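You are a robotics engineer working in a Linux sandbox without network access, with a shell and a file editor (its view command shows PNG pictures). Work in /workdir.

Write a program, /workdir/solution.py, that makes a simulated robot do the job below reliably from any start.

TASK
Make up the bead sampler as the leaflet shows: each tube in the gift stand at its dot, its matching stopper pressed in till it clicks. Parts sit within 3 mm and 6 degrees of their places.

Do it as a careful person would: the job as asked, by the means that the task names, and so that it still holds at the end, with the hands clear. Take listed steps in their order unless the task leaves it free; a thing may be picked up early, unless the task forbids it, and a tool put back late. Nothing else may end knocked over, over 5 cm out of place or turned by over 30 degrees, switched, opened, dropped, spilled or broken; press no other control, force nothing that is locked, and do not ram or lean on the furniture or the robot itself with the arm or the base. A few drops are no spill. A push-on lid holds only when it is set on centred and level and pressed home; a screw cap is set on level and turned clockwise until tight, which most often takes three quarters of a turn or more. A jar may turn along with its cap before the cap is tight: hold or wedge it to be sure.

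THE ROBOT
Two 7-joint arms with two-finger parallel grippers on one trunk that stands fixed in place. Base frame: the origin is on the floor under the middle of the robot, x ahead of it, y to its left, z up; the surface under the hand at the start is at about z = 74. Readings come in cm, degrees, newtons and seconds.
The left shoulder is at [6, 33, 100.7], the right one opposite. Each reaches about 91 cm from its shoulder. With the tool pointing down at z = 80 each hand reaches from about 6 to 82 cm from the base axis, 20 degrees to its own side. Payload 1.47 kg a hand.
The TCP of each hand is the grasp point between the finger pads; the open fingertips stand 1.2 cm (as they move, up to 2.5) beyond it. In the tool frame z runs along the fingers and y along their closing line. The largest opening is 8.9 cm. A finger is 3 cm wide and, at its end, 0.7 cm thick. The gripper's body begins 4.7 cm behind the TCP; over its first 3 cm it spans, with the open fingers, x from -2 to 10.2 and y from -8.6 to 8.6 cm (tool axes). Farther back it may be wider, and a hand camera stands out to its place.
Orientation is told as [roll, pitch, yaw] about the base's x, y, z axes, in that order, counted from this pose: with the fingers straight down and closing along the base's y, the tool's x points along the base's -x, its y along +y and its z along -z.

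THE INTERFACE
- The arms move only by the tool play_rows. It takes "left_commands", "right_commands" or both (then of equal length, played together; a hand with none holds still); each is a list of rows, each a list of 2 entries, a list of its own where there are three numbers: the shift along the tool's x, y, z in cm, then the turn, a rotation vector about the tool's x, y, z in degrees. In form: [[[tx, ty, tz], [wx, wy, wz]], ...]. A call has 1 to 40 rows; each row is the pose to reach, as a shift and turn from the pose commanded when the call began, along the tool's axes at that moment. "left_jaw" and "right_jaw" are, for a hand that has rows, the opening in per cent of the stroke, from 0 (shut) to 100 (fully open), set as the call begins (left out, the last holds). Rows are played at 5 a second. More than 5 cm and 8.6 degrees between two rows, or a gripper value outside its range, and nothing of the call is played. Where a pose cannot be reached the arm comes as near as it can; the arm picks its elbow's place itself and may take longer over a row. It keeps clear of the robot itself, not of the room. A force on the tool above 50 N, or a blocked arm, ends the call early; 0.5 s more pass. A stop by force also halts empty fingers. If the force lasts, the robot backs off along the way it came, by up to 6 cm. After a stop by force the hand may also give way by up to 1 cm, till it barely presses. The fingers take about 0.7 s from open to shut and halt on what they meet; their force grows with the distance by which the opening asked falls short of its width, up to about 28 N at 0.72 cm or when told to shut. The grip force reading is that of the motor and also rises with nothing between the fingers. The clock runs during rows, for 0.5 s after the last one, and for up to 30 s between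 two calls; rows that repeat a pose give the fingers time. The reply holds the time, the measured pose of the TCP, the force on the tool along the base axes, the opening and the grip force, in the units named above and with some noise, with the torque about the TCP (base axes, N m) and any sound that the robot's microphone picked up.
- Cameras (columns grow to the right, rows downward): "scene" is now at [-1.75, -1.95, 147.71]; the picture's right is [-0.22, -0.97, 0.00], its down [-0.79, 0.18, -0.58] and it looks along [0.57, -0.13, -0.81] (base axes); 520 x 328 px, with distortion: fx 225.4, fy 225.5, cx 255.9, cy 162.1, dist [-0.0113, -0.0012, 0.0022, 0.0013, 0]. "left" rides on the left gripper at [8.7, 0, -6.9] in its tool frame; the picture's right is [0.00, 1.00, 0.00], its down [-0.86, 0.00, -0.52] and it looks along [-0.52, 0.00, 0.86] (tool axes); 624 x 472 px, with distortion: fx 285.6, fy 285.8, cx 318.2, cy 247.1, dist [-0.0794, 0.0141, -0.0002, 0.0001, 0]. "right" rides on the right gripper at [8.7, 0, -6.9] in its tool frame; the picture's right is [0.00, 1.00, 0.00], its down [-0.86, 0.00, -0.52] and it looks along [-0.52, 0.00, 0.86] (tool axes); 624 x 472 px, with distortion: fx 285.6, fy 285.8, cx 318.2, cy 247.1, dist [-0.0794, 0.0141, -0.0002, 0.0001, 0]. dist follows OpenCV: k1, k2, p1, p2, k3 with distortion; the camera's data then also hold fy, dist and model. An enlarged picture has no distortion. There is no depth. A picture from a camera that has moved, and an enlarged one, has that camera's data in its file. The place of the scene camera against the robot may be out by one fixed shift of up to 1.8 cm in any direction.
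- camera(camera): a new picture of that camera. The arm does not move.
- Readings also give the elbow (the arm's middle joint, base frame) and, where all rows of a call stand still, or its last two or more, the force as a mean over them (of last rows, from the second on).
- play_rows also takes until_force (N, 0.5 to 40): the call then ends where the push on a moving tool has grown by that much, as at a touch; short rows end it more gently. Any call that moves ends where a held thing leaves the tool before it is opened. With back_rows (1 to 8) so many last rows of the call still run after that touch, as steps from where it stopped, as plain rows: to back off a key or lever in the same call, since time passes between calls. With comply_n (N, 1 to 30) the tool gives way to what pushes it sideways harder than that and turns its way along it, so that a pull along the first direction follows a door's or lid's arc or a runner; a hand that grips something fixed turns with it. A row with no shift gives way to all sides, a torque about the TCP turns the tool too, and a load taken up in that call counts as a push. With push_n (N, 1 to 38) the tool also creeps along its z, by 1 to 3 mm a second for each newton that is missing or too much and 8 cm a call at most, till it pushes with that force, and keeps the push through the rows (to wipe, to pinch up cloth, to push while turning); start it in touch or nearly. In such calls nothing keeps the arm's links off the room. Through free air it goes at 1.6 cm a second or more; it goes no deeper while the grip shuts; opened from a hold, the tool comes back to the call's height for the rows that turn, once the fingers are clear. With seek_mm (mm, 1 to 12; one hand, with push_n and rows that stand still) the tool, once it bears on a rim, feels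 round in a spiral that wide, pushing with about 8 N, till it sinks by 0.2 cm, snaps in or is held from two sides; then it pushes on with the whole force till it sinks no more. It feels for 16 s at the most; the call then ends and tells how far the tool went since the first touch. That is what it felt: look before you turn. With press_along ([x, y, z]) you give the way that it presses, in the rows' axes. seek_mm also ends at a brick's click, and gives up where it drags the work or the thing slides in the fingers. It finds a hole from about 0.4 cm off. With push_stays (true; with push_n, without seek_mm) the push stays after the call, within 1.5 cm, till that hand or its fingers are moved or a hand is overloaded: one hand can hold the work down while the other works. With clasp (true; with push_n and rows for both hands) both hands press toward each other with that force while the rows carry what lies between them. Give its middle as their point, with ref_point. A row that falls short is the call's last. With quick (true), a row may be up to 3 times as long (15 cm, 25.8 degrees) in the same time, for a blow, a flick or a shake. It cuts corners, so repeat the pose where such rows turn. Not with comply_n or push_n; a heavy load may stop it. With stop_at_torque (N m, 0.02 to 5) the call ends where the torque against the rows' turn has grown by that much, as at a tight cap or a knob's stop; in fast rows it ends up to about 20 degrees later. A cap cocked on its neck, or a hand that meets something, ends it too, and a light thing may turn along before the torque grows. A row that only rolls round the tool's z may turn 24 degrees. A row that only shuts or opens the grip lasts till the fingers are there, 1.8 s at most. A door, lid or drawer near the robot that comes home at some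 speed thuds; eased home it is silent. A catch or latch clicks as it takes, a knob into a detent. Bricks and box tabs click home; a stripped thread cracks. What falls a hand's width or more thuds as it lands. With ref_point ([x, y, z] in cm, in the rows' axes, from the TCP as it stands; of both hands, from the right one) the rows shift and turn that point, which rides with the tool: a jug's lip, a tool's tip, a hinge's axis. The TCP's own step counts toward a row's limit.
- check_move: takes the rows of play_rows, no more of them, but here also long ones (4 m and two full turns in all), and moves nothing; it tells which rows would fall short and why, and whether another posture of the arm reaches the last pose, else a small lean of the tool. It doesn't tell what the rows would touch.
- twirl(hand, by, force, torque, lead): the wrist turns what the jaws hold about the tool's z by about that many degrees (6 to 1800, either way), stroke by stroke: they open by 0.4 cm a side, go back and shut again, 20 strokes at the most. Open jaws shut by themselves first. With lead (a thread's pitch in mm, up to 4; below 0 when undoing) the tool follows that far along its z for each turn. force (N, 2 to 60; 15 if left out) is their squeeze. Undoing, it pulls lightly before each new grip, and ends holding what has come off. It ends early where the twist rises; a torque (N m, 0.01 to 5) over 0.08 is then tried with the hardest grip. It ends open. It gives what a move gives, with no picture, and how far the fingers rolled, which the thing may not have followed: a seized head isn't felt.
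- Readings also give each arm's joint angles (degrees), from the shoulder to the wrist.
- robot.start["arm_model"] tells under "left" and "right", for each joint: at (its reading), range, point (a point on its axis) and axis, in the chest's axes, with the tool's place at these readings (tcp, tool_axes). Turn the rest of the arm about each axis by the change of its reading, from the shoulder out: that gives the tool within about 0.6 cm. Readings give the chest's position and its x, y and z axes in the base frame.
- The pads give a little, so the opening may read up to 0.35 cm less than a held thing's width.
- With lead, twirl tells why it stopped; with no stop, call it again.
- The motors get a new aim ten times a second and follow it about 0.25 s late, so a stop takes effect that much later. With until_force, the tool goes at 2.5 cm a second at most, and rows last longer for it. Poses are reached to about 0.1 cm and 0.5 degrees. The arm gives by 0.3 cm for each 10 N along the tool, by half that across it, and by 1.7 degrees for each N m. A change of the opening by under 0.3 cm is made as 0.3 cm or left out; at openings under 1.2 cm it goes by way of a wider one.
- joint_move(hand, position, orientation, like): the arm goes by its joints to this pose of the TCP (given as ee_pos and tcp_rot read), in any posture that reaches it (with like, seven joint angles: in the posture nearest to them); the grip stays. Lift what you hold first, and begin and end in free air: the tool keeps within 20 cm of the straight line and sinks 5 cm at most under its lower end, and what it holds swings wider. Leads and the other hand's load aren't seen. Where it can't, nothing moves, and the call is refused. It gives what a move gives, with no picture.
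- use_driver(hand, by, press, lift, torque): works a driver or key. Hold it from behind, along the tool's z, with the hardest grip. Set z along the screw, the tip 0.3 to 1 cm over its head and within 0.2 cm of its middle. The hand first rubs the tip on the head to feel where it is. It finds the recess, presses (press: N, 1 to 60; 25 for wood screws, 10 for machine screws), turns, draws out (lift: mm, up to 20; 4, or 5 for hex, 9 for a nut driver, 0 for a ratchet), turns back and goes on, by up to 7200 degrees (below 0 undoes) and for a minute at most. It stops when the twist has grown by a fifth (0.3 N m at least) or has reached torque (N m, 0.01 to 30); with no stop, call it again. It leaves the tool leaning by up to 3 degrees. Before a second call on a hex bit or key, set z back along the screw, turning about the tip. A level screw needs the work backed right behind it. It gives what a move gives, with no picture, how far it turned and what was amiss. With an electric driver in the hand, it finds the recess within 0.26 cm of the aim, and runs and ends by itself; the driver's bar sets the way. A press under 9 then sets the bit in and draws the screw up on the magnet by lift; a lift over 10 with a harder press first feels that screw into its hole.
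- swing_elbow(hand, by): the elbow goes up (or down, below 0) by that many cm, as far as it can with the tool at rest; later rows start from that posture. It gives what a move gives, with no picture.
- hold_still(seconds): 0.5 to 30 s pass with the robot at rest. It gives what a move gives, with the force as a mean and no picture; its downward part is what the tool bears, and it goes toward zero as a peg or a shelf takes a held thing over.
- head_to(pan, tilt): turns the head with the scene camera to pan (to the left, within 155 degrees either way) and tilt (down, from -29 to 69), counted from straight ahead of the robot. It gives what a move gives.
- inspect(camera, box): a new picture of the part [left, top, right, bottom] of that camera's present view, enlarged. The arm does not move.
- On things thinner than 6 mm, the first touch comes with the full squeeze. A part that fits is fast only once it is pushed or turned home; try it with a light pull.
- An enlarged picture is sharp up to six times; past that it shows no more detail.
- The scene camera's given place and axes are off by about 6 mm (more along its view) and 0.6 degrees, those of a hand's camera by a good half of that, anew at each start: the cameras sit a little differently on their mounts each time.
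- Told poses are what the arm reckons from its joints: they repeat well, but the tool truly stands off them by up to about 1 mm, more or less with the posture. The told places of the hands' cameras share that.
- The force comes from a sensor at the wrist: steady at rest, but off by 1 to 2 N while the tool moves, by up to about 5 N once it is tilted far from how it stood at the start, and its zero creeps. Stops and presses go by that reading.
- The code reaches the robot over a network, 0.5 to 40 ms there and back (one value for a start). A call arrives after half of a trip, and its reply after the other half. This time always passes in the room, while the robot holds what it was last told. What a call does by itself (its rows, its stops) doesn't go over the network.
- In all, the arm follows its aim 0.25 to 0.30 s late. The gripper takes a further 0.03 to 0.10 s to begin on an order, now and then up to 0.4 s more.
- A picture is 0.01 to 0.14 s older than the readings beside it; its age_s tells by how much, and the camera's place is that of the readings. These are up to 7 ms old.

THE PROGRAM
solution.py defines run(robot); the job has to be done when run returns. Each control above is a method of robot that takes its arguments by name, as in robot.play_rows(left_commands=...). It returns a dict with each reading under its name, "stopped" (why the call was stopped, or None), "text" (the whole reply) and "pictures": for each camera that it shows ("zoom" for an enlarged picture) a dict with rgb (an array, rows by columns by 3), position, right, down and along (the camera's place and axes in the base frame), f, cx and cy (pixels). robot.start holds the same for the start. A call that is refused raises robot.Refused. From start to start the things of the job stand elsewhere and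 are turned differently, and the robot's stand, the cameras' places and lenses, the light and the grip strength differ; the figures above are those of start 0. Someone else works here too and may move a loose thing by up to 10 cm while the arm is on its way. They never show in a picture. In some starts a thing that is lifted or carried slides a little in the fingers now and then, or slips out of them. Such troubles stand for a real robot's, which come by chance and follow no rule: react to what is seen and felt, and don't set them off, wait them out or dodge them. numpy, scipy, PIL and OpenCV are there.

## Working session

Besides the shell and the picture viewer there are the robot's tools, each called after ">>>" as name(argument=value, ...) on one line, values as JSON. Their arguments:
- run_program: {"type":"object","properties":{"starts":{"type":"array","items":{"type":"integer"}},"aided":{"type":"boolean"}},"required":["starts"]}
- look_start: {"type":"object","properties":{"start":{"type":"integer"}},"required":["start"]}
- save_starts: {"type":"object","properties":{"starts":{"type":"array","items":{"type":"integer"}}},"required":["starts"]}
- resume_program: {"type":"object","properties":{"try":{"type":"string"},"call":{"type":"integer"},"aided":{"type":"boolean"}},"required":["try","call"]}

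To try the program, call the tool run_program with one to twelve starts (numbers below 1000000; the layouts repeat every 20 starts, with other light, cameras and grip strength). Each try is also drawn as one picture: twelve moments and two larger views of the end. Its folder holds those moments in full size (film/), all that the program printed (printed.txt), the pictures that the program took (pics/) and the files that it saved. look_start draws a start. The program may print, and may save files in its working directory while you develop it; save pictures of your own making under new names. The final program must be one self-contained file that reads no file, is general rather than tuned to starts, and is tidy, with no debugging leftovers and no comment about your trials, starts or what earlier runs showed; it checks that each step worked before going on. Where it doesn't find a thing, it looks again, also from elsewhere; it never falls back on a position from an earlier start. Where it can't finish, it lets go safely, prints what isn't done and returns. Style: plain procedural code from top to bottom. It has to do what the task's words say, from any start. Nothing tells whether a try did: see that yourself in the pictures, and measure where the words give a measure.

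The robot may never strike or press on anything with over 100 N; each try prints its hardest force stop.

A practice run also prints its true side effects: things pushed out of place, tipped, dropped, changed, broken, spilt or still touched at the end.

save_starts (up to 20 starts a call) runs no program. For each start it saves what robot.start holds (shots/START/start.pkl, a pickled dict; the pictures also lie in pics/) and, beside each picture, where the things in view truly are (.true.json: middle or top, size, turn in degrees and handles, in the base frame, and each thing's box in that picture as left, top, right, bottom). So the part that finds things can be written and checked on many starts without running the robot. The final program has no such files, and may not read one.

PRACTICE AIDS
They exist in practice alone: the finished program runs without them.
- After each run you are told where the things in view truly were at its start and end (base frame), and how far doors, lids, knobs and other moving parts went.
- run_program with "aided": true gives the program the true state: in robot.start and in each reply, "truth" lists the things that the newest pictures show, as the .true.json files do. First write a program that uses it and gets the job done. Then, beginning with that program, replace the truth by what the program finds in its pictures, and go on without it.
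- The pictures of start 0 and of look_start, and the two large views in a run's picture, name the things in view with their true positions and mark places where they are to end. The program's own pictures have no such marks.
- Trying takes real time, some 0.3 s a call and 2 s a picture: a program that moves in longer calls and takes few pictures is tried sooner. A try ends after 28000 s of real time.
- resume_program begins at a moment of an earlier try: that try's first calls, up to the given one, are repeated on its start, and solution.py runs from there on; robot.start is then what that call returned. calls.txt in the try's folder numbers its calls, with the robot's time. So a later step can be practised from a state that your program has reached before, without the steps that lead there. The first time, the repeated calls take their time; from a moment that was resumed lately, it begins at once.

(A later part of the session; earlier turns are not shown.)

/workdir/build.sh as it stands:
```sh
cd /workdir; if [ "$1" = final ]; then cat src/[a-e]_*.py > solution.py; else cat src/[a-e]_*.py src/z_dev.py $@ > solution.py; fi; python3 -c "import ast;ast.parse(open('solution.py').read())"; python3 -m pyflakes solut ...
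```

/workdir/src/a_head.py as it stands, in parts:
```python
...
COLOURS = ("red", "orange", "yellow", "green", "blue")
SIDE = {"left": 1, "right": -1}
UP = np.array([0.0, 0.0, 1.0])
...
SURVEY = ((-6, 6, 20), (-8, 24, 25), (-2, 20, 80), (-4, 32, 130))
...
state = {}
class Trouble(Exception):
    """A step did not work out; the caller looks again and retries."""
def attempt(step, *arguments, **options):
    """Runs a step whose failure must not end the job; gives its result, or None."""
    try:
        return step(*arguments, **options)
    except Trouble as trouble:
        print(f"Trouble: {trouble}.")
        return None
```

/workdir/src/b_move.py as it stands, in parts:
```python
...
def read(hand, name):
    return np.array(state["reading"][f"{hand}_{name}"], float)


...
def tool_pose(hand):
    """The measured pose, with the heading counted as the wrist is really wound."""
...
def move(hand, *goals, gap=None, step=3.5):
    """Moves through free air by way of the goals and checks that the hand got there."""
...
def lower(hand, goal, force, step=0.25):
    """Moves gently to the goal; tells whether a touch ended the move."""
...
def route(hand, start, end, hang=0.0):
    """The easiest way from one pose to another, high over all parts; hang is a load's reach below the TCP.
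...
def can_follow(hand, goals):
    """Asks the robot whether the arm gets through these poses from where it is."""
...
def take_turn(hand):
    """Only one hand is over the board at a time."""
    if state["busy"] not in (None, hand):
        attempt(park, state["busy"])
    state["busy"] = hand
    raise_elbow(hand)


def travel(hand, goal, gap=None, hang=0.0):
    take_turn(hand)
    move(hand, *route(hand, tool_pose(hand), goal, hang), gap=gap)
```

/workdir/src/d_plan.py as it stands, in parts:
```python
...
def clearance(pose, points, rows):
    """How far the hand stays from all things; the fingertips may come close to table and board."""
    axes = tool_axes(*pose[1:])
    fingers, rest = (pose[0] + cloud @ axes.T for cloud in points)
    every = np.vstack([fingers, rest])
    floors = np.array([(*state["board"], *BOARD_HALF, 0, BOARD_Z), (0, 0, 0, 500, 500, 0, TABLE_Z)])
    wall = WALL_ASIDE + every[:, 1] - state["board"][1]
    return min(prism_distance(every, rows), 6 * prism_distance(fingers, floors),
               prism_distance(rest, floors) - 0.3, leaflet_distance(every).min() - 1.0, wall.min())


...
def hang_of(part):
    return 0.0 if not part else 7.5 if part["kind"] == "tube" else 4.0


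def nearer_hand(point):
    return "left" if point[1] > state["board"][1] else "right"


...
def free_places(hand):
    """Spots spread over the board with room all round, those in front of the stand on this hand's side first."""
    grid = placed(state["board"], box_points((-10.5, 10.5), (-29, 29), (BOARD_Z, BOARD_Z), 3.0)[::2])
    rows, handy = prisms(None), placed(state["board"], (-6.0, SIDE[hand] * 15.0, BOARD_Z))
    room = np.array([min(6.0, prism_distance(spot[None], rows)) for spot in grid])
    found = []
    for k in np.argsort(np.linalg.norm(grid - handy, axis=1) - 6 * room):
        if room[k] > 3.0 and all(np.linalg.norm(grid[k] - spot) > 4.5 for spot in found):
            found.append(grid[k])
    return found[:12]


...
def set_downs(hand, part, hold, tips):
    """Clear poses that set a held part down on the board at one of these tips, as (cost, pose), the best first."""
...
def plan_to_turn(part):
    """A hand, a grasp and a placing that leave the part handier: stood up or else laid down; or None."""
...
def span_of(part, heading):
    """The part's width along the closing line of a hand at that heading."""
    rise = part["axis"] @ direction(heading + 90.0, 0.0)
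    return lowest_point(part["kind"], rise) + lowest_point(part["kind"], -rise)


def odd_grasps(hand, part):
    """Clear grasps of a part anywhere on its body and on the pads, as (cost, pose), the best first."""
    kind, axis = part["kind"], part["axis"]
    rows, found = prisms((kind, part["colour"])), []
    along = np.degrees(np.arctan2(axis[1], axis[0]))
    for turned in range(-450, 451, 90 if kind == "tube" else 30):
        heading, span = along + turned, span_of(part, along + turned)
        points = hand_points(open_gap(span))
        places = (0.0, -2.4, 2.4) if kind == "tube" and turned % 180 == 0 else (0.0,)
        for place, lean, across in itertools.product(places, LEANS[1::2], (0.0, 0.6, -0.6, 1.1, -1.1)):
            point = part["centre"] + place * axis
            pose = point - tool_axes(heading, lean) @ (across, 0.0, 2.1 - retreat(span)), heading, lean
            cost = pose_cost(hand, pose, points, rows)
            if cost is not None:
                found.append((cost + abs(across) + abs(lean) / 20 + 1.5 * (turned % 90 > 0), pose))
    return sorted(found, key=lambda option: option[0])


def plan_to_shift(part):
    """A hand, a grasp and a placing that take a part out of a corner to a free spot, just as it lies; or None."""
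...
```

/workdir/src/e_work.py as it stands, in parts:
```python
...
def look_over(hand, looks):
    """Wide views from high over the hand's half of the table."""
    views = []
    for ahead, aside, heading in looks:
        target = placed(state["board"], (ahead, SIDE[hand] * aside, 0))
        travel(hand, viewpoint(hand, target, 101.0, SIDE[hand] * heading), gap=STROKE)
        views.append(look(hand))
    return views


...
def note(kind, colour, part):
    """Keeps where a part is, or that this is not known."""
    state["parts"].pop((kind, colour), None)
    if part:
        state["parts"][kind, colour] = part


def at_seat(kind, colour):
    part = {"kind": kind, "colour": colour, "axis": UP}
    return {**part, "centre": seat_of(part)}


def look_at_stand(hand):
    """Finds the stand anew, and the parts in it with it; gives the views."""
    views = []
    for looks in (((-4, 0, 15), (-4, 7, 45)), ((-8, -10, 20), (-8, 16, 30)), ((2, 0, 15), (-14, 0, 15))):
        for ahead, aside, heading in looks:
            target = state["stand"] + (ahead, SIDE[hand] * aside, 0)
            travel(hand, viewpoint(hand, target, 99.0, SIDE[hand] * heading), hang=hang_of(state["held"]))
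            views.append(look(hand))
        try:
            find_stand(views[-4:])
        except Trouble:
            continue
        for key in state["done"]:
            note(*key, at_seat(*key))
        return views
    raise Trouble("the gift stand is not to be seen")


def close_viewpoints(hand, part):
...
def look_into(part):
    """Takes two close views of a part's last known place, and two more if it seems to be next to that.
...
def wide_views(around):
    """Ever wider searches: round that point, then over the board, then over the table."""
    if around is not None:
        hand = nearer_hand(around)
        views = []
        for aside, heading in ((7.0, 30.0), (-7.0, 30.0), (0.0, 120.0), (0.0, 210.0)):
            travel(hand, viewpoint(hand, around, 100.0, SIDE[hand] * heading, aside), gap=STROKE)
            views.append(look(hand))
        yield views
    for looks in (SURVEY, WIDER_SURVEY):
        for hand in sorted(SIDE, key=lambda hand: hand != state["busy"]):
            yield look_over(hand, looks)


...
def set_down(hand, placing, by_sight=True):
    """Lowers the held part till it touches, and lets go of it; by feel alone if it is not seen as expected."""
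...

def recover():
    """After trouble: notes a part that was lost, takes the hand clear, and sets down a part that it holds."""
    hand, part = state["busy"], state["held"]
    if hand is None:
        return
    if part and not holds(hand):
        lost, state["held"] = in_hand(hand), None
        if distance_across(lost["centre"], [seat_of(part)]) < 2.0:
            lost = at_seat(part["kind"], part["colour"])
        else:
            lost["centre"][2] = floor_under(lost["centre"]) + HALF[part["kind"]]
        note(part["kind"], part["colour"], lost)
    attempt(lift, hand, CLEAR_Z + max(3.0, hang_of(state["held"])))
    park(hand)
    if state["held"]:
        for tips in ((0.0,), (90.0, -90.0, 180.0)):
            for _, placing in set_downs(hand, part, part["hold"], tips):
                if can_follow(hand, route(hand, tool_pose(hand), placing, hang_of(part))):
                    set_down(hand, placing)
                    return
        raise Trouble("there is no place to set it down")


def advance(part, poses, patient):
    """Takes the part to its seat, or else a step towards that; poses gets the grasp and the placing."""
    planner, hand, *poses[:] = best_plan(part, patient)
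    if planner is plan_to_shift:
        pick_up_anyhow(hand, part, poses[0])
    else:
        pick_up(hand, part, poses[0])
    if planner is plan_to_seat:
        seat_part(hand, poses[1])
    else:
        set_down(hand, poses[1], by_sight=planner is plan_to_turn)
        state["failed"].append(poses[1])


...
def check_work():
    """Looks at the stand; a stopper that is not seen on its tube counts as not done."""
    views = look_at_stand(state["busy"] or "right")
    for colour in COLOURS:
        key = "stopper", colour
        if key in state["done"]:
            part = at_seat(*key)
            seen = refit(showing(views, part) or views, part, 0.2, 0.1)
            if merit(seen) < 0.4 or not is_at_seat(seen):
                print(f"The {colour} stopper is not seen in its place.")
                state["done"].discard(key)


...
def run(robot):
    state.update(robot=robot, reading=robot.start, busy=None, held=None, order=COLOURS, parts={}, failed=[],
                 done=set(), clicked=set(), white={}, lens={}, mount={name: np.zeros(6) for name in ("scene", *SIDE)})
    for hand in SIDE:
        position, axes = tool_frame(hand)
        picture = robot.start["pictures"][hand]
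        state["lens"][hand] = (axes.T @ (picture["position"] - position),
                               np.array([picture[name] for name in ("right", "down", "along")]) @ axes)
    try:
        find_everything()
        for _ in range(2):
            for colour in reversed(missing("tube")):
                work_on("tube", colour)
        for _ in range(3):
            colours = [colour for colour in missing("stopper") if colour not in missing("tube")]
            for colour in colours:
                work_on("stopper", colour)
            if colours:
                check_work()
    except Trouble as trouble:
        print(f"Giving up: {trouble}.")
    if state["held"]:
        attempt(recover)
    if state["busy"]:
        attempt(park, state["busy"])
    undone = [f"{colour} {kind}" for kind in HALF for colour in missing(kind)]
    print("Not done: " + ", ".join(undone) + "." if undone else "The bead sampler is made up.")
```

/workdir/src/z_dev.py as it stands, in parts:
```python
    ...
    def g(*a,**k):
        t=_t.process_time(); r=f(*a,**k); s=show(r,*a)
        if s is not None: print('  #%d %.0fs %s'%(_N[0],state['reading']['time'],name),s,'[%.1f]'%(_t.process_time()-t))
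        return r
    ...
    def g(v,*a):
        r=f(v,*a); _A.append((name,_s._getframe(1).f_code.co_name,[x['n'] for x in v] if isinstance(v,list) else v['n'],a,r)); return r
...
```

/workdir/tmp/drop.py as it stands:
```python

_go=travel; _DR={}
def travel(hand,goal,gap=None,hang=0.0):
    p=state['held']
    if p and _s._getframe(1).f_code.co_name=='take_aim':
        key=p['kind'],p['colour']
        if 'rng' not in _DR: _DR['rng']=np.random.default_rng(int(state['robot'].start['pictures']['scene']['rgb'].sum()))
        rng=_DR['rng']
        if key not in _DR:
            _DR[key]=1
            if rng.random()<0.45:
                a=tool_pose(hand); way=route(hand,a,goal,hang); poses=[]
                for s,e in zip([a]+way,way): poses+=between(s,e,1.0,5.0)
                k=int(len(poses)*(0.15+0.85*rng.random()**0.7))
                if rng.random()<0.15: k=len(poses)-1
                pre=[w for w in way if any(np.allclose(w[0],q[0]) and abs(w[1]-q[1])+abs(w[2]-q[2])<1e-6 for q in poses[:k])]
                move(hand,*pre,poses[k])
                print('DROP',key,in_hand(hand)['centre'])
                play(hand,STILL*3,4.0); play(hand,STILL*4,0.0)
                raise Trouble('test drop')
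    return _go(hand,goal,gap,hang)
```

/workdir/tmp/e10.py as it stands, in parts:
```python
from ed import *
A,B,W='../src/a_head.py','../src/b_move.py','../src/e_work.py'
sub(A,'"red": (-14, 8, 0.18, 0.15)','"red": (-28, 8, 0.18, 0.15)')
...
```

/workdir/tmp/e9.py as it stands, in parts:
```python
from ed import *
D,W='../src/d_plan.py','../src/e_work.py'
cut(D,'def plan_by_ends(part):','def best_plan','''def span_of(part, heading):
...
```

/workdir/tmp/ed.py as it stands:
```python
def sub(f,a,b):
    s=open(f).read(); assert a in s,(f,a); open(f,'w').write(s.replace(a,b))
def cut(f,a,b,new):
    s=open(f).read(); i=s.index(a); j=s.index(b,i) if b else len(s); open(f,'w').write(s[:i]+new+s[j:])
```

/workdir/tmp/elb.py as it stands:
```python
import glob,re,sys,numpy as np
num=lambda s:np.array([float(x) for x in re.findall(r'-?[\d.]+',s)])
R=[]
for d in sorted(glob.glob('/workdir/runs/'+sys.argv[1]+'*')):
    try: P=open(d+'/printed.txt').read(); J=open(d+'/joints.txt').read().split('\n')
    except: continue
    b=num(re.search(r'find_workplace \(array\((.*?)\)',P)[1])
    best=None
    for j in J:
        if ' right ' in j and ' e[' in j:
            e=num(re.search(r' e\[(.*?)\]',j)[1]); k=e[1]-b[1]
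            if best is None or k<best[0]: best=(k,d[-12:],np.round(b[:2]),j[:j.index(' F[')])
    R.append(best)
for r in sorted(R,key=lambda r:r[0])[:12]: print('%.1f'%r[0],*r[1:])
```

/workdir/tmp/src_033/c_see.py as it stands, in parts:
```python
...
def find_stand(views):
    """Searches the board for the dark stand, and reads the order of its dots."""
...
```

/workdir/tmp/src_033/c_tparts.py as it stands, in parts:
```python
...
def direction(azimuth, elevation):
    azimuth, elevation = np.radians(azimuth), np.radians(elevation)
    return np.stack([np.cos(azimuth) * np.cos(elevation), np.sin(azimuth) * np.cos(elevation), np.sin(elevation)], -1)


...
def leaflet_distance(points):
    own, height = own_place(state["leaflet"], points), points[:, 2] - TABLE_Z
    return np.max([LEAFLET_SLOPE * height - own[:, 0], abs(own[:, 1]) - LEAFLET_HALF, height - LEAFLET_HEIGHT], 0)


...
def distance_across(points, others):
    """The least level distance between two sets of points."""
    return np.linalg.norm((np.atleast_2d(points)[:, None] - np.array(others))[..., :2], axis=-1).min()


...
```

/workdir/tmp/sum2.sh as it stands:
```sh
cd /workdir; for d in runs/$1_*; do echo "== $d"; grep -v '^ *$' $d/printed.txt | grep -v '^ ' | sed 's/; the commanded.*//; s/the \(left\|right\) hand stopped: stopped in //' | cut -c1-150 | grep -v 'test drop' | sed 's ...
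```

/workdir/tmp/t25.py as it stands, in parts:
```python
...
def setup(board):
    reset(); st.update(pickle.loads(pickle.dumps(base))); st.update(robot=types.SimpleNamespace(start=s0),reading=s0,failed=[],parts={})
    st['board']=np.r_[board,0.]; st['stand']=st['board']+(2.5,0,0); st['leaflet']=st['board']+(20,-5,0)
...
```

```bash
cd /workdir/tmp; python3 - <<'E'
from ed import *
sub('../src/d_plan.py','''    """How far the hand stays from all things; the fingertips may come close to table and board."""''',
'''    """How far the hand stays from all things; the fingertips may come closer to table and board, the wall needs more."""''')
sub('../src/d_plan.py','leaflet_distance(every).min() - 1.0, wall.min())','leaflet_distance(every).min() - 1.0, wall.min() / 6)')
E
cat > paths.py <<'E'

_X={'rng':np.random.default_rng(int(_t.time()))}
_bp=best_plan
def best_plan(part,patient):
    key=part['kind'],part['colour']
    if abs(part['axis'][2])<0.6 and ('s',key) not in _X:
        _X['s',key]=1
        og=odd_grasps
        def shuffled(hand,p):
            o=[g for g in og(hand,p) if g[0]<3.5]; _X['rng'].shuffle(o); return [(0.0,g[1]) for g in o]
        globals()['odd_grasps']=shuffled; plan=plan_to_shift(part); globals()['odd_grasps']=og
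        if plan: print('FORCED shift span %.1f'%span_of(part,plan[1][1])); return (plan_to_shift,*plan)
    return _bp(part,patient)
_pu=pick_up
def pick_up(hand,part,grasp):
    _pu(hand,part,grasp)
    if (part['kind'],part['colour']) in(('tube','yellow'),('stopper','green')) and ('m',part['kind']) not in _X:
        _X['m',part['kind']]=1; r=_X['rng']
        d=np.r_[r.choice([-1,1])*r.choice([4.2,8.4])*np.array([0,1]),0] if r.random()<0.4 else np.r_[r.uniform(3,9)*direction(r.uniform(0,360),0.)[:2],r.uniform(-15,15)]
        print('FAKE stand shift',d); state['stand']=state['stand']+d
        for key in state['done']: note(*key,at_seat(*key))
_wo=work_on
def work_on(kind,colour):
    if (kind,colour)==('stopper','blue') and 't' not in _X:
        _X['t']=1; part=at_seat('tube','blue'); part=look_into(part); plan=plan_to_turn(part)
        if plan:
            pick_up(plan[0],part,plan[1]); set_down(plan[0],plan[2]); note('tube','blue',at_seat('tube','blue')); print('TOOK the blue tube out')
    return _wo(kind,colour)
E
cd ..; sh build.sh tmp/drop.py tmp/paths.py
```

```text
(no output)
```

>>> run_program(starts=[261,264,266,270,272,278], aided=true)

```text
start 261: the program ran to its end; ended at 2694 s after 1244 calls; force stops 0; side effects: none; picture: runs/039_start261/film.png
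truly, at the start (base frame, cm): red bead tube middle [61.5, 21.5, 79.2], turned -90.0 degrees; orange bead tube middle [47.1, 26.8, 78.9], turned 61.0 degrees; yellow bead tube middle [50.9, 13.3, 78.9], turned 42.0 degrees; green bead tube middle [61.5, 16.0, 79.2], turned -90.0 degrees; blue bead tube middle [61.5, 27.0, 79.2], turned -90.0 degrees; red stopper middle [51.0, -27.3, 76.2], turned -46.0 degrees; orange stopper middle [63.7, -20.8, 76.2], turned 59.0 degrees; yellow stopper middle [57.0, -25.0, 76.2], turned -90.0 degrees; green stopper middle [61.4, -27.3, 76.2], turned -54.0 degrees; blue stopper middle [43.1, -15.4, 76.2], turned 112.0 degrees; cream project board middle [55.0, -2.0, 75.8], turned -90.0 degrees; walnut gift stand middle [57.5, -2.0, 77.0], turned -90.0 degrees
truly, at the end (base frame, cm): red bead tube middle [58.0, 6.2, 79.7], turned -90.0 degrees; orange bead tube middle [58.0, 1.9, 79.7], turned 61.0 degrees; yellow bead tube middle [58.0, -2.2, 79.7], turned 65.0 degrees; green bead tube middle [58.0, -6.4, 79.7], turned -84.0 degrees; blue bead tube middle [58.0, -10.7, 79.7], turned 75.0 degrees; red stopper middle [58.0, 6.2, 83.7], turned -42.0 degrees; orange stopper middle [58.0, 1.9, 83.7], turned 24.0 degrees; yellow stopper middle [58.0, -2.2, 83.7], turned -25.0 degrees; green stopper middle [58.0, -6.4, 83.7], turned -81.0 degrees; blue stopper middle [58.0, -10.7, 83.7], turned 136.0 degrees

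start 264: the program ran to its end; ended at 707 s after 448 calls; force stops 1, the hardest at 50 N; side effects: none; picture: runs/039_start264/film.png
truly, at the start (base frame, cm): red bead tube middle [61.5, 16.5, 79.2], turned -90.0 degrees; orange bead tube middle [47.4, 17.5, 78.9], turned 162.0 degrees; yellow bead tube middle [45.0, 12.7, 78.9], turned 53.0 degrees; green bead tube middle [58.9, 8.1, 78.9], turned -17.0 degrees; blue bead tube middle [64.3, 26.5, 78.9], turned 93.0 degrees; red stopper middle [46.9, -35.2, 76.2], turned -76.0 degrees; orange stopper middle [60.7, -26.3, 76.2], turned 85.0 degrees; yellow stopper middle [57.0, -30.0, 76.2], turned -90.0 degrees; green stopper middle [59.3, -39.2, 76.2], turned -32.0 degrees; blue stopper middle [47.9, -22.9, 76.2], turned -70.0 degrees; walnut gift stand middle [57.5, -7.0, 77.0], turned -90.0 degrees; cream project board middle [55.0, -7.0, 75.8], turned -90.0 degrees; leaflet middle [87.3, -6.2, 87.3], turned -89.0 degrees
truly, at the end (base frame, cm): red bead tube middle [58.0, 1.4, 79.7], turned -90.0 degrees; orange bead tube middle [58.0, -2.8, 79.7], turned 162.0 degrees; yellow bead tube middle [58.0, -7.0, 79.7], turned 48.0 degrees; green bead tube middle [57.9, -11.2, 79.7], turned -17.0 degrees; blue bead tube middle [40.1, -55.4, 75.1], turned -5.0 degrees; red stopper middle [58.0, 1.4, 83.7], turned -78.0 degrees; orange stopper middle [58.0, -2.8, 83.7], turned 104.0 degrees; yellow stopper middle [58.0, -7.0, 83.7], turned -90.0 degrees; green stopper middle [57.9, -11.2, 83.7], turned -31.0 degrees; blue stopper middle [40.1, -59.4, 75.2], turned -5.0 degrees

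start 266: the program ran to its end; ended at 4039 s after 1661 calls; force stops 18, the hardest at 71 N; side effects: stopper blue is still touched; picture: runs/039_start266/film.png
truly, at the start (base frame, cm): red bead tube middle [71.5, 16.5, 79.2], turned -90.0 degrees; orange bead tube middle [52.2, 15.9, 78.9], turned 124.0 degrees; yellow bead tube middle [56.4, 9.3, 78.9], turned 71.0 degrees; green bead tube middle [67.8, 9.6, 78.9], turned 28.0 degrees; blue bead tube middle [71.5, 22.0, 79.2], turned -90.0 degrees; red stopper middle [54.3, -33.9, 76.2], turned 142.0 degrees; orange stopper middle [67.8, -21.8, 76.2], turned -109.0 degrees; yellow stopper middle [67.0, -30.0, 76.2], turned -90.0 degrees; green stopper middle [69.5, -42.7, 75.0], turned -12.0 degrees; blue stopper middle [59.4, -17.8, 76.2], turned -102.0 degrees; walnut gift stand middle [67.5, -7.0, 77.0], turned -90.0 degrees; cream project board middle [65.0, -7.0, 75.8], turned -90.0 degrees
truly, at the end (base frame, cm): red bead tube middle [67.9, 1.1, 79.7], turned -121.0 degrees; orange bead tube middle [67.9, -3.0, 79.7], turned 157.0 degrees; yellow bead tube middle [85.6, -6.1, 75.1], turned 169.0 degrees; green bead tube middle [67.9, -11.3, 79.7], turned 92.0 degrees; blue bead tube middle [57.6, -23.1, 78.9], turned -108.0 degrees; red stopper middle [67.9, 1.1, 83.7], turned 105.0 degrees; orange stopper middle [67.9, -3.0, 83.7], turned 16.0 degrees; yellow stopper middle [67.0, -30.0, 76.2], turned -90.0 degrees; green stopper middle [67.9, -11.3, 83.7], turned -96.0 degrees; blue stopper middle [40.0, -43.0, 108.9], turned 8.0 degrees

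start 270: the program ran to its end; ended at 856 s after 510 calls; force stops 0; side effects: none; picture: runs/039_start270/film.png
truly, at the start (base frame, cm): red bead tube middle [69.6, 21.6, 78.9], turned 130.0 degrees; orange bead tube middle [57.1, 25.6, 78.9], turned 101.0 degrees; yellow bead tube middle [61.3, 11.8, 78.9], turned -11.0 degrees; green bead tube middle [69.8, 16.4, 78.9], turned 75.0 degrees; blue bead tube middle [65.6, 28.3, 77.7], turned 141.0 degrees; red stopper middle [60.1, -39.1, 76.2], turned -163.0 degrees; orange stopper middle [69.3, -26.1, 76.2], turned 66.0 degrees; yellow stopper middle [62.0, -30.0, 76.2], turned -90.0 degrees; green stopper middle [69.6, -32.6, 76.2], turned -73.0 degrees; blue stopper middle [51.4, -20.6, 76.2], turned 87.0 degrees
truly, at the end (base frame, cm): red bead tube middle [62.8, 1.6, 79.7], turned 34.0 degrees; orange bead tube middle [62.8, -2.7, 79.7], turned 100.0 degrees; yellow bead tube middle [62.8, -6.9, 79.7], turned 14.0 degrees; green bead tube middle [62.8, -11.1, 79.7], turned 76.0 degrees; blue bead tube middle [62.8, -15.3, 79.7], turned 35.0 degrees; red stopper middle [62.8, 1.6, 83.7], turned -164.0 degrees; orange stopper middle [62.8, -2.7, 83.7], turned 65.0 degrees; yellow stopper middle [62.8, -6.9, 83.7], turned -90.0 degrees; green stopper middle [62.8, -11.1, 83.7], turned -74.0 degrees; blue stopper middle [62.8, -15.3, 83.7], turned 32.0 degrees

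start 272: the program ran to its end; ended at 938 s after 514 calls; force stops 0; side effects: none; picture: runs/039_start272/film.png
truly, at the start (base frame, cm): red bead tube middle [51.5, 16.5, 79.2], turned -90.0 degrees; orange bead tube middle [42.6, 24.9, 78.9], turned -111.0 degrees; yellow bead tube middle [33.2, 13.0, 78.9], turned -120.0 degrees; green bead tube middle [51.5, 11.0, 79.2], turned -90.0 degrees; blue bead tube middle [51.1, 26.1, 78.9], turned -87.0 degrees; red stopper middle [36.6, -35.3, 76.2], turned 123.0 degrees; orange stopper middle [51.0, -25.0, 76.2], turned -90.0 degrees; yellow stopper middle [47.0, -30.0, 76.2], turned -90.0 degrees; green stopper middle [54.1, -36.0, 76.2], turned -157.0 degrees; blue stopper middle [33.7, -27.8, 76.2], turned -54.0 degrees; walnut gift stand middle [47.5, -7.0, 77.0], turned -90.0 degrees; cream project board middle [45.0, -7.0, 75.8], turned -90.0 degrees; leaflet middle [74.6, -17.8, 87.3], turned -92.0 degrees
truly, at the end (base frame, cm): red bead tube middle [47.9, 1.4, 79.7], turned -90.0 degrees; orange bead tube middle [47.9, -2.7, 79.7], turned -111.0 degrees; yellow bead tube middle [47.9, -6.9, 79.7], turned -76.0 degrees; green bead tube middle [47.9, -11.2, 79.7], turned -90.0 degrees; blue bead tube middle [48.0, -15.3, 79.7], turned -44.0 degrees; red stopper middle [47.9, 1.4, 83.7], turned 124.0 degrees; orange stopper middle [47.9, -2.7, 83.7], turned 69.0 degrees; yellow stopper middle [47.9, -6.9, 83.7], turned -136.0 degrees; green stopper middle [48.5, -21.0, 76.2], turned -147.0 degrees; blue stopper middle [33.7, -27.8, 76.2], turned -54.0 degrees

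start 278: the program ran to its end; ended at 1298 s after 660 calls; force stops 0; side effects: none; picture: runs/039_start278/film.png
truly, at the start (base frame, cm): red bead tube middle [56.5, 26.5, 79.2], turned -90.0 degrees; orange bead tube middle [40.6, 26.9, 78.9], turned 97.0 degrees; yellow bead tube middle [42.2, 19.3, 78.9], turned 142.0 degrees; green bead tube middle [56.5, 21.0, 79.2], turned -90.0 degrees; blue bead tube middle [56.5, 32.0, 79.2], turned -90.0 degrees; red stopper middle [41.2, -26.5, 76.2], turned -149.0 degrees; orange stopper middle [48.5, -19.1, 76.2], turned -116.0 degrees; yellow stopper middle [54.5, -20.9, 76.2], turned -106.0 degrees; green stopper middle [57.9, -25.3, 76.2], turned -74.0 degrees; blue stopper middle [36.4, -13.1, 76.2], turned -133.0 degrees; walnut gift stand middle [52.5, 3.0, 77.0], turned -90.0 degrees; cream project board middle [50.0, 3.0, 75.8], turned -90.0 degrees
truly, at the end (base frame, cm): red bead tube middle [52.5, 11.5, 79.7], turned 124.0 degrees; orange bead tube middle [52.6, 7.3, 79.7], turned 100.0 degrees; yellow bead tube middle [52.7, 3.1, 79.7], turned 142.0 degrees; green bead tube middle [52.7, -1.1, 79.7], turned -89.0 degrees; blue bead tube middle [52.8, -5.3, 79.7], turned -78.0 degrees; red stopper middle [52.5, 11.5, 83.7], turned -153.0 degrees; orange stopper middle [52.6, 7.3, 83.7], turned -105.0 degrees; yellow stopper middle [52.7, 3.1, 83.7], turned -148.0 degrees; green stopper middle [52.7, -1.1, 83.7], turned -47.0 degrees; blue stopper middle [52.8, -5.3, 83.7], turned -154.0 degrees
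```

```bash
cd /workdir; sh tmp/sum2.sh 039; python3 tmp/elb.py 039 | head -3
```

```text
== runs/039_start261
 1 d:blue tube; 1 d:green tube; 1 FAKE stand shift [-4.52 -5.97 1.6 ]; 1 The yellow tube: row 13 (left hand): the held thing left the tool; 4 The yellow tube: no hand has a clear way to it.; 1 The yellow tube: the fingers missed it.; 2 The yellow tube: it is no longer where it was.; 1 The yellow tube: the fingers missed it.; 1 The yellow tube: it is no longer where it was.; 1 d:orange tube; 1 d:red stopper; 1 FORCED shift span 2.7; 1 The red stopper: row 8 (left hand): the held thing left the tool; 1 d:orange stopper; 1 FORCED shift span 2.4; 1 d:yellow stopper; 1 FORCED shift span 2.8; 1 FAKE stand shift [ 2.62 -3.72 -6.32]; 1 d:green stopper; 1 TOOK the blue tube out; 1 d:blue stopper; 1 The blue stopper: its opening is not to be seen.; 1 FORCED shift span 7.5; 1 The bead sampler is made up.; 1 cpu 847 mem 479;
== runs/039_start264
 1 FAKE stand shift [0. 4.2 0. ]; 1 d:yellow tube; 1 d:red tube; 1 d:orange stopper; 1 FAKE stand shift [-0. -4.2 0. ]; 1 TOOK the blue tube out; 1 The blue stopper: its opening is not to be seen.; 1 Trouble: row 3 (right hand): the force on the tool passed its limit at 50 N (the readings are from after the stop); 1 The blue stopper: there is no place to set it down.; 1 Trouble: there is no place to set it down.; 1 The blue stopper: there is no place to set it down.; 1 Trouble: there is no place to set it down.; 1 The blue stopper: there is no place to set it down.; 1 Trouble: there is no place to set it down.; 1 The blue stopper: there is no place to set it down.; 1 Trouble: there is no place to set it down.; 1 The blue stopper: there is no place to set it down.; 1 Trouble: there is no place to set it down.; 1 The blue stopper: there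 is no place to set it down.; 1 Trouble: there is no place to set it down.; 1 The blue stopper: there is no place to set it down.; 1 Trouble: there is no place to set it down.; 1 The blue stopper: there is no place to set it down.; 1 Trouble: there is no place to set it down.; 1 The blue stopper: there is no place to set it down.; 1 Trouble: there is no place to set it down.; 1 The yellow stopper is not seen in its place.; 1 The yellow stopper: there is no place to set it down.; 1 Trouble: there is no place to set it down.; 1 The yellow stopper: there is no place to set it down.; 1 Trouble: there is no place to set it down.; 1 The yellow stopper: there is no place to set it down.; 1 Trouble: there is no place to set it down.; 1 The yellow stopper: there is no place to set it down.; 1 Trouble: there is no place to set it down.; 1 The yellow stopper: there is no place to set it down.; 1 Trouble: there is no place to set it down.; 1 The yellow stopper: there is no place to set it down.; 1 Trouble: there is no place to set it down.; 1 The yellow stopper: there is no place to set it down.; 1 Trouble: there is no place to set it down.; 1 The yellow stopper: there is no place to set it down.; 1 Trouble: there is no place to set it down.; 1 The yellow stopper: there is no place to set it down.; 1 Trouble: there is no place to set it down.; 1 The yellow stopper: there is no place to set it down.; 1 Trouble: there is no place to set it down.; 1 Trouble: row 13 (right hand): the held thing left the tool; 1 The yellow stopper: there is no place to set it down.; 1 Not done: blue tube, blue stopper.; 1 cpu 125 mem 462;
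== runs/039_start266
 1 d:green tube; 1 FAKE stand shift [ 5.09 -6.19 1.22]; 1 d:yellow tube; 1 FORCED shift span 2.2; 1 The yellow tube: the hand touched something on its way down.; 1 Trouble: the left hand fell short of its pose.; 3 The yellow tube: it is no longer where it was.; 1 Trouble: the left hand fell short of its pose.; 2 The yellow tube: it is no longer where it was.; 1 The yellow tube: the hand touched something on its way down.; 1 Trouble: the left hand fell short of its pose.; 1 The yellow tube is not to be found.; 2 The orange tube: its opening is not to be seen.; 10 The yellow tube: no hand has a clear way to it.; 1 d:red stopper; 1 FORCED shift span 2.6; 1 d:orange stopper; 1 FORCED shift span 2.6; 1 FAKE stand shift [ 6.79 -3.92 -13.83]; 1 d:green stopper; 1 FORCED shift span 2.7; 1 The green stopper: row 2 (left hand): the force on the tool passed its limit at 50 N (the readings are from after the stop); 1 TOOK the blue tube out; 1 d:blue stopper; 1 The blue stopper: its opening is not to be seen.; 1 Trouble: row 14 (right hand): the force on the tool passed its limit at 50 N (the readings are from after the stop); 1 The blue stopper: row 2 (right hand): the force on the tool passed its limit at 67 N (the readings are from after the stop); 1 Trouble: row 2 (right hand): the force on the tool passed its limit at 67 N (the readings are from after the stop); 1 The blue stopper: row 2 (right hand): the force on the tool passed its limit at 58 N (the readings are from after the stop); 1 Trouble: row 2 (right hand): the force on the tool passed its limit at 57 N (the readings are from after the stop); 1 The blue stopper: row 2 (right hand): the force on the tool passed its limit at 71 N (the readings are from after the stop); 1 Trouble: row 2 (right hand):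 the force on the tool passed its limit at 66 N (the readings are from after the stop); 1 The blue stopper: the right hand fell short of its pose.; 1 Trouble: row 2 (right hand): the force on the tool passed its limit at 70 N (the readings are from after the stop); 1 The blue stopper: row 2 (right hand): the force on the tool passed its limit at 66 N (the readings are from after the stop); 1 Trouble: row 2 (right hand): the force on the tool passed its limit at 50 N (the readings are from after the stop); 1 The blue stopper: row 2 (right hand): the force on the tool passed its limit at 54 N (the readings are from after the stop); 1 Trouble: row 2 (right hand): the force on the tool passed its limit at 55 N (the readings are from after the stop); 1 The blue stopper: row 2 (right hand): the force on the tool passed its limit at 52 N (the readings are from after the stop); 1 Trouble: row 2 (right hand): the force on the tool passed its limit at 53 N (the readings are from after the stop); 1 The blue stopper: row 2 (right hand): the force on the tool passed its limit at 53 N (the readings are from after the stop); 1 Trouble: row 2 (right hand): the force on the tool passed its limit at 54 N (the readings are from after the stop); 1 Trouble: row 2 (right hand): the force on the tool passed its limit at 51 N (the readings are from after the stop); 1 Not done: yellow tube, blue tube, yellow stopper, blue stopper.; 1 cpu 1375 mem 473;
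== runs/039_start270
 1 d:blue tube; 1 FAKE stand shift [-3.23 4.78 12.86]; 1 d:yellow tube; 1 d:red tube; 1 FORCED shift span 2.2; 1 FAKE stand shift [-5.22 -1.04 4.25]; 1 TOOK the blue tube out; 1 d:blue stopper; 1 The blue stopper: its opening is not to be seen.; 1 FORCED shift span 2.2; 1 The bead sampler is made up.; 1 cpu 139 mem 481;
== runs/039_start272
 1 d:blue tube; 1 FAKE stand shift [-2.79 -1.44 2.46]; 1 d:yellow tube; 1 d:orange stopper; 1 FORCED shift span 2.7; 1 d:yellow stopper; 1 FORCED shift span 2.2; 1 FAKE stand shift [-0. -8.4 0. ]; 1 d:green stopper; 1 The green stopper is not to be found.; 1 Giving up: it is not between the fingers.; 1 Not done: green stopper, blue stopper.; 1 cpu 191 mem 461;
== runs/039_start278
 1 d:green tube; 1 FAKE stand shift [0. 4.2 0. ]; 1 The red tube: row 7 (left hand): the held thing left the tool; 1 FORCED shift span 2.2; 1 The red tube: row 10 (left hand): the held thing left the tool; 1 d:red stopper; 1 The red stopper: the hand touched something on its way down.; 1 d:orange stopper; 1 FORCED shift span 2.8; 1 d:yellow stopper; 1 FAKE stand shift [-0. -8.4 0. ]; 1 d:green stopper; 1 The green stopper is not to be found.; 1 The blue stopper: row 12 (right hand): the held thing left the tool; 1 The bead sampler is made up.; 1 cpu 354 mem 461;
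-39.9 039_start278 [52.  2.] #547 play_ right n9 ([ 30.29 -31.99 100.97], -30.20, -0.10) j[  13.  -49.   -8.  148.   -6.   80. -140.] e[-12. -38. 124.]
-39.3 039_start261 [56.  0.] #828 play_ right n5 ([ 50.28 -21.19  81.87], -74.95, 62.50) j[ -20.   33.   12.  114.   50.   76. -145.] e[ 25. -39. 123.]
-38.1 039_start270 [57. -8.] #471 play_ right n19 ([ 62.8  -28.13  91.67], -90.00, 65.10) j[ -41.   40.   32.   93.   44.   76. -123.] e[ 25. -46. 120.]
```

```bash
cd /workdir/runs; grep -m1 -B8 -A3 'no place to set' 039_start264/printed.txt | cut -c1-260; n=$(grep -m1 -o '#[0-9]* stop play_rows.*50 N' 039_start264/printed.txt | cut -d' ' -f1); grep -A9 -B4 "^$n " 039_start264/joints.txt | cut -c1-200
```

```text
  #340 514s refit see_opening blue tube [ 58.32 -14.78  79.75] ax[0. 0. 1.] o0.23 t0.00 m0.00 [0.1]
  #340 514s see_opening None [0.1]
The blue stopper: its opening is not to be seen.
      #345 heard: snap
  #347 524s fit_hold [ 0.06  2.21 -1.19] -> [-0.08 -0.14 -1.41] y0.00 o0.66 [0.2]
      #348 stop play_rows stopped in row 3 (right hand): the force on the tool passed its limit at 50 N (the readings are from after the stop); the commanded pose is now the measured one
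      #348 MOVE ([ 55.43 -24.42  82.69], -74.98, -1.20) [  2.5  16.6   7.9 121.2  -5.1  41.3 -91.1] -> ['([ 55.08 -24.4   77.31], -75.00, -1.41)'] got ([ 55.49 -24.33  80.88], -74.80, -1.10) [  0.   -1.1 -74.8] [  2.7  19.3   7.8 120.6  -5.7  40.3 -90.7] [ 20.
Trouble: the right hand stopped: stopped in row 3 (right hand): the force on the tool passed its limit at 50 N (the readings are from after the stop); the commanded pose is now the measured one.
The blue stopper: there is no place to set it down.
Trouble: there is no place to set it down.
The blue stopper: there is no place to set it down.
Trouble: there is no place to set it down.
#343 joint right n0 ([ 40.02 -42.05 110.03], -90.00, 0.10) j[  -9.  -24.   -4.  118.   -2.   86. -103.] e[ -1. -32. 130.] F[-0.3  0.   0. ] g2.40
#344 check every row is in reach
#345 play_ right n14 ([ 55.64 -24.34  84.03], -74.97, -1.60) j[  3.  16.   8. 120.  -5.  44. -91.] e[ 19. -32. 128.] F[-5.3 -0.7 26.1] g2.40
#346 play_ right n2 ([ 55.43 -24.42  82.69], -74.98, -1.20) j[  2.  17.   8. 121.  -5.  41. -91.] e[ 19. -32. 127.] F[-0.9 -0.1 27.1] g2.32
#348 play_ right n3 ([ 55.49 -24.33  80.88], -74.80, -1.10) j[  3.  19.   8. 121.  -6.  40. -91.] e[ 21. -32. 127.] F[-1.2 -0.4  1.7] g2.16
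#349 play_ right n5 ([ 55.41 -24.44  91.04], -74.90, -1.10) j[  2.   9.   9. 115.  -3.  55. -93.] e[ 16. -32. 129.] F[-0.4  0.  -0.7] g2.16
#350 play_ right n12 ([ 39.99 -41.96 109.91], -90.00, 0.20) j[  -9.  -24.   -4.  119.   -2.   86. -103.] e[ -1. -32. 130.] F[-0.4  0.  -0.3] g2.16
#351 joint right n0 ([ 39.98 -41.97 110.02], -90.10, 0.20) j[  -9.  -24.   -4.  119.   -2.   86. -103.] e[ -1. -32. 130.] F[-0.4  0.1 -0.1] g2.16
#352 play_ right n4 ([ 39.97 -42.07 110.  ], -90.10, -0.30) j[  -9.  -24.   -4.  119.   -2.   86. -103.] e[ -1. -32. 130.] F[-0.5  0.1 -0.3] g2.16
#353 joint right n0 ([ 39.97 -41.96 110.  ], -90.00, 0.20) j[  -9.  -24.   -5.  119.   -2.   86. -103.] e[ -1. -32. 130.] F[-0.4  0.1 -0.1] g2.16
#354 play_ right n4 ([ 40.04 -42.07 109.98], -90.10, -0.30) j[  -9.  -24.   -4.  118.   -2.   85. -103.] e[ -1. -32. 130.] F[-0.5 -0.2 -0.2] g2.16
#355 joint right n0 ([ 39.97 -41.96 109.99], -90.00, 0.20) j[  -9.  -24.   -5.  119.   -2.   86. -103.] e[ -1. -32. 130.] F[-0.4  0.1 -0.4] g2.16
#356 play_ right n4 ([ 40.07 -42.05 110.03], -90.00, -0.30) j[  -9.  -24.   -4.  118.   -2.   86. -103.] e[ -1. -32. 130.] F[-0.5  0.1 -0.3] g2.16
#357 joint right n0 ([ 39.97 -41.98 110.04], -90.00, 0.20) j[  -9.  -24.   -5.  119.   -2.   86. -103.] e[ -1. -32. 130.] F[-0.3  0.  -0.3] g2.16
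```

```bash
cd /workdir/tmp; cat > e11.py <<'E'
from ed import *
A,B,D,W=['../src/'+f for f in('a_head.py','b_move.py','d_plan.py','e_work.py')]
cut(B,'def travel(',None,'''def travel(hand, goal, gap=None, hang=0.0):
    """Goes to the goal high over all parts, and feels its way down to it; notes where something is in the way."""
    take_turn(hand)
    way = route(hand, tool_pose(hand), goal, hang)[:-1]
    move(hand, *way, gap=gap)
    if way[-1][0][2] > goal[0][2] and lower(hand, goal, 5.0, 0.5):
        state["blocked"].append(goal[0])
        raise Trouble("the hand touched something on its way down")
''')
sub(D,'''        if room[k] > 3.0 and all(np.linalg.norm(grid[k] - spot) > 4.5 for spot in found):''',
'''        if room[k] > 3.0 and all(distance_across(grid[k], [spot]) > 4.5 for spot in found + state["blocked"]):''')
sub(W,'''order=COLOURS, parts={}, failed=[],
                 done=set(), clicked=set(), white={}, lens={}, mount={name: np.zeros(6) for name in ("scene", *SIDE)})''',
'''order=COLOURS, parts={},
                 done=set(), clicked=set(), failed=[], blocked=[],
                 white={}, lens={}, mount={name: np.zeros(6) for name in ("scene", *SIDE)})''')
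sub(W,'''    """Ever wider searches: round that point, then over the board, then over the table."""''',
'''    """Ever wider searches: round that point, round the stand, over the board, and over the table."""''')
sub(W,'''        yield views
    for looks in (SURVEY''','''        yield views
    yield attempt(look_at_stand, state["busy"] or "right") or views
    for looks in (SURVEY''')
sub(W,'''    if around is not None:
        hand = nearer_hand(around)
        views = []
''','''    views = []
    if around is not None:
        hand = nearer_hand(around)
''')
sub(W,'''    yield attempt(look_at_stand, state["busy"] or "right") or views
''','''    yield look_at_stand()
''')
sub(W,'''    views = []
    if around is not None:
        hand = nearer_hand(around)
''','''    if around is not None:
        hand, views = nearer_hand(around), []
''')
sub(W,'''def look_at_stand(hand):
    """Finds the stand anew, and the parts in it with it; gives the views."""
    views = []
''','''def look_at_stand():
    """Finds the stand anew, and the parts in it with it; gives the views."""
    hand, views = state["busy"] or "right", []
''')
sub(W,'''        try:
            find_stand(views[-4:])
        except Trouble:
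            continue
        for key in state["done"]:
            note(*key, at_seat(*key))
        return views
    raise Trouble("the gift stand is not to be seen")
''','''        try:
            find_stand(views[-4:])
            break
        except Trouble as trouble:
            print(f"Looking again: {trouble}.")
    for key in state["done"]:
        note(*key, at_seat(*key))
    return views
''')
sub(W,'            look_at_stand(hand)\n','            look_at_stand()\n')
sub(W,'look_at_stand(state["busy"] or "right")','look_at_stand()')
sub(W,'''                recover()
            if kind ==''','''                recover()
            if step in (3, 6):
                look_at_stand()
            if kind ==''')
cut(W,'''    if state["held"]:
        for tips in''','def advance','''    if state["held"]:
        put_aside(hand, part)


''')
sub(W,'def recover():','''def put_aside(hand, part):
    """Sets the held part down on a free spot: upright, else lying, else as it hangs."""
    hang = hang_of(part)
    for tips in ((0.0,), (90.0, -90.0, 180.0), None):
        if tips:
            placings_there = [pose for _, pose in set_downs(hand, part, part["hold"], tips)]
        else:
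            placings_there = [(spot + (hang - 1.0) * UP, SIDE[hand] * 90.0, 0.0) for spot in free_places(hand)]
        for placing in placings_there:
            if can_follow(hand, route(hand, tool_pose(hand), placing, hang)):
                set_down(hand, placing, by_sight=bool(tips))
                return
    raise Trouble("there is no place to set it down")


def recover():''')
sub('t25.py',"failed=[],parts={}","failed=[],blocked=[],parts={}")
sub('drop.py',"def travel(hand,goal,gap=None,hang=0.0):","def travel(hand,goal,gap=None,hang=0.0):")
E
python3 e11.py; cd ..; sed -n '/^def take_aim/,/^def feed_in/p;/^def put_aside/,/^def advance/p' src/e_work.py
```

```text
def take_aim(hand, placing):
    """The pose that seats the held part, from one picture that shows both the part and its opening."""
    part = state["held"]
    for stand_is_fresh in (False, True):
        if stand_is_fresh:
            look_at_stand()
            options = placings(hand, part, part["hold"], seat_of(part))
            placing = next((pose for _, pose in options[:6] if can_follow(hand, [raised(pose, 9.0), pose])), placing)
        opening = np.r_[seat_of(part)[:2], STAND_Z if part["kind"] == "tube" else MOUTH_Z]
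        travel(hand, pose_to_aim_from(hand, placing, opening), hang=hang_of(part))
        view = look_closely(hand, ends_of(in_hand(hand)) + list(opening + 2.5 * circle(4)[0]), 1.6)
        check_hold(hand, view)
        seat = see_opening(view, part, stand_is_fresh)
        if seat is not None:
            return pose_for(part["hold"], seat, placing[1])
    state["done"].discard(("tube", part["colour"]))
    raise Trouble("its opening is not to be seen")


def feed_in(hand, placing):
def put_aside(hand, part):
    """Sets the held part down on a free spot: upright, else lying, else as it hangs."""
    hang = hang_of(part)
    for tips in ((0.0,), (90.0, -90.0, 180.0), None):
        if tips:
            placings_there = [pose for _, pose in set_downs(hand, part, part["hold"], tips)]
        else:
            placings_there = [(spot + (hang - 1.0) * UP, SIDE[hand] * 90.0, 0.0) for spot in free_places(hand)]
        for placing in placings_there:
            if can_follow(hand, route(hand, tool_pose(hand), placing, hang)):
                set_down(hand, placing, by_sight=bool(tips))
                return
    raise Trouble("there is no place to set it down")


def recover():
    """After trouble: notes a part that was lost, takes the hand clear, and sets down a part that it holds."""
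    hand, part = state["busy"], state["held"]
    if hand is None:
        return
    if part and not holds(hand):
        lost, state["held"] = in_hand(hand), None
        if distance_across(lost["centre"], [seat_of(part)]) < 2.0:
            lost = at_seat(part["kind"], part["colour"])
        else:
            lost["centre"][2] = floor_under(lost["centre"]) + HALF[part["kind"]]
        note(part["kind"], part["colour"], lost)
    attempt(lift, hand, CLEAR_Z + max(3.0, hang_of(state["held"])))
    park(hand)
    if state["held"]:
        put_aside(hand, part)


def advance(part, poses, patient):
```

```bash
cd /workdir; python3 - <<'E'
s=open('tmp/paths.py').read()
s=s.replace("""        _X['t']=1; part=at_seat('tube','blue'); part=look_into(part); plan=plan_to_turn(part)
        if plan:
            pick_up(plan[0],part,plan[1]); set_down(plan[0],plan[2]); note('tube','blue',at_seat('tube','blue')); print('TOOK the blue tube out')""",
"""        _X['t']=1; look_at_stand(); part=at_seat('tube','blue'); part=look_into(part); plan=plan_to_turn(part)
        if plan:
            try: pick_up(plan[0],part,plan[1]); set_down(plan[0],plan[2]); print('TOOK the blue tube out')
            except Trouble: attempt(recover)
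            note('tube','blue',at_seat('tube','blue'))""")
open('tmp/paths.py','w').write(s)
E
sed -i 's/| uniq -c |/| sed "s,The ,,; s, (the readings.*,,; s,FAKE stand shift.*,FAKE,; s,FORCED shift span,FS," | uniq -c |/' tmp/sum2.sh; sh build.sh tmp/drop.py tmp/paths.py
```

```text
(no output)
```

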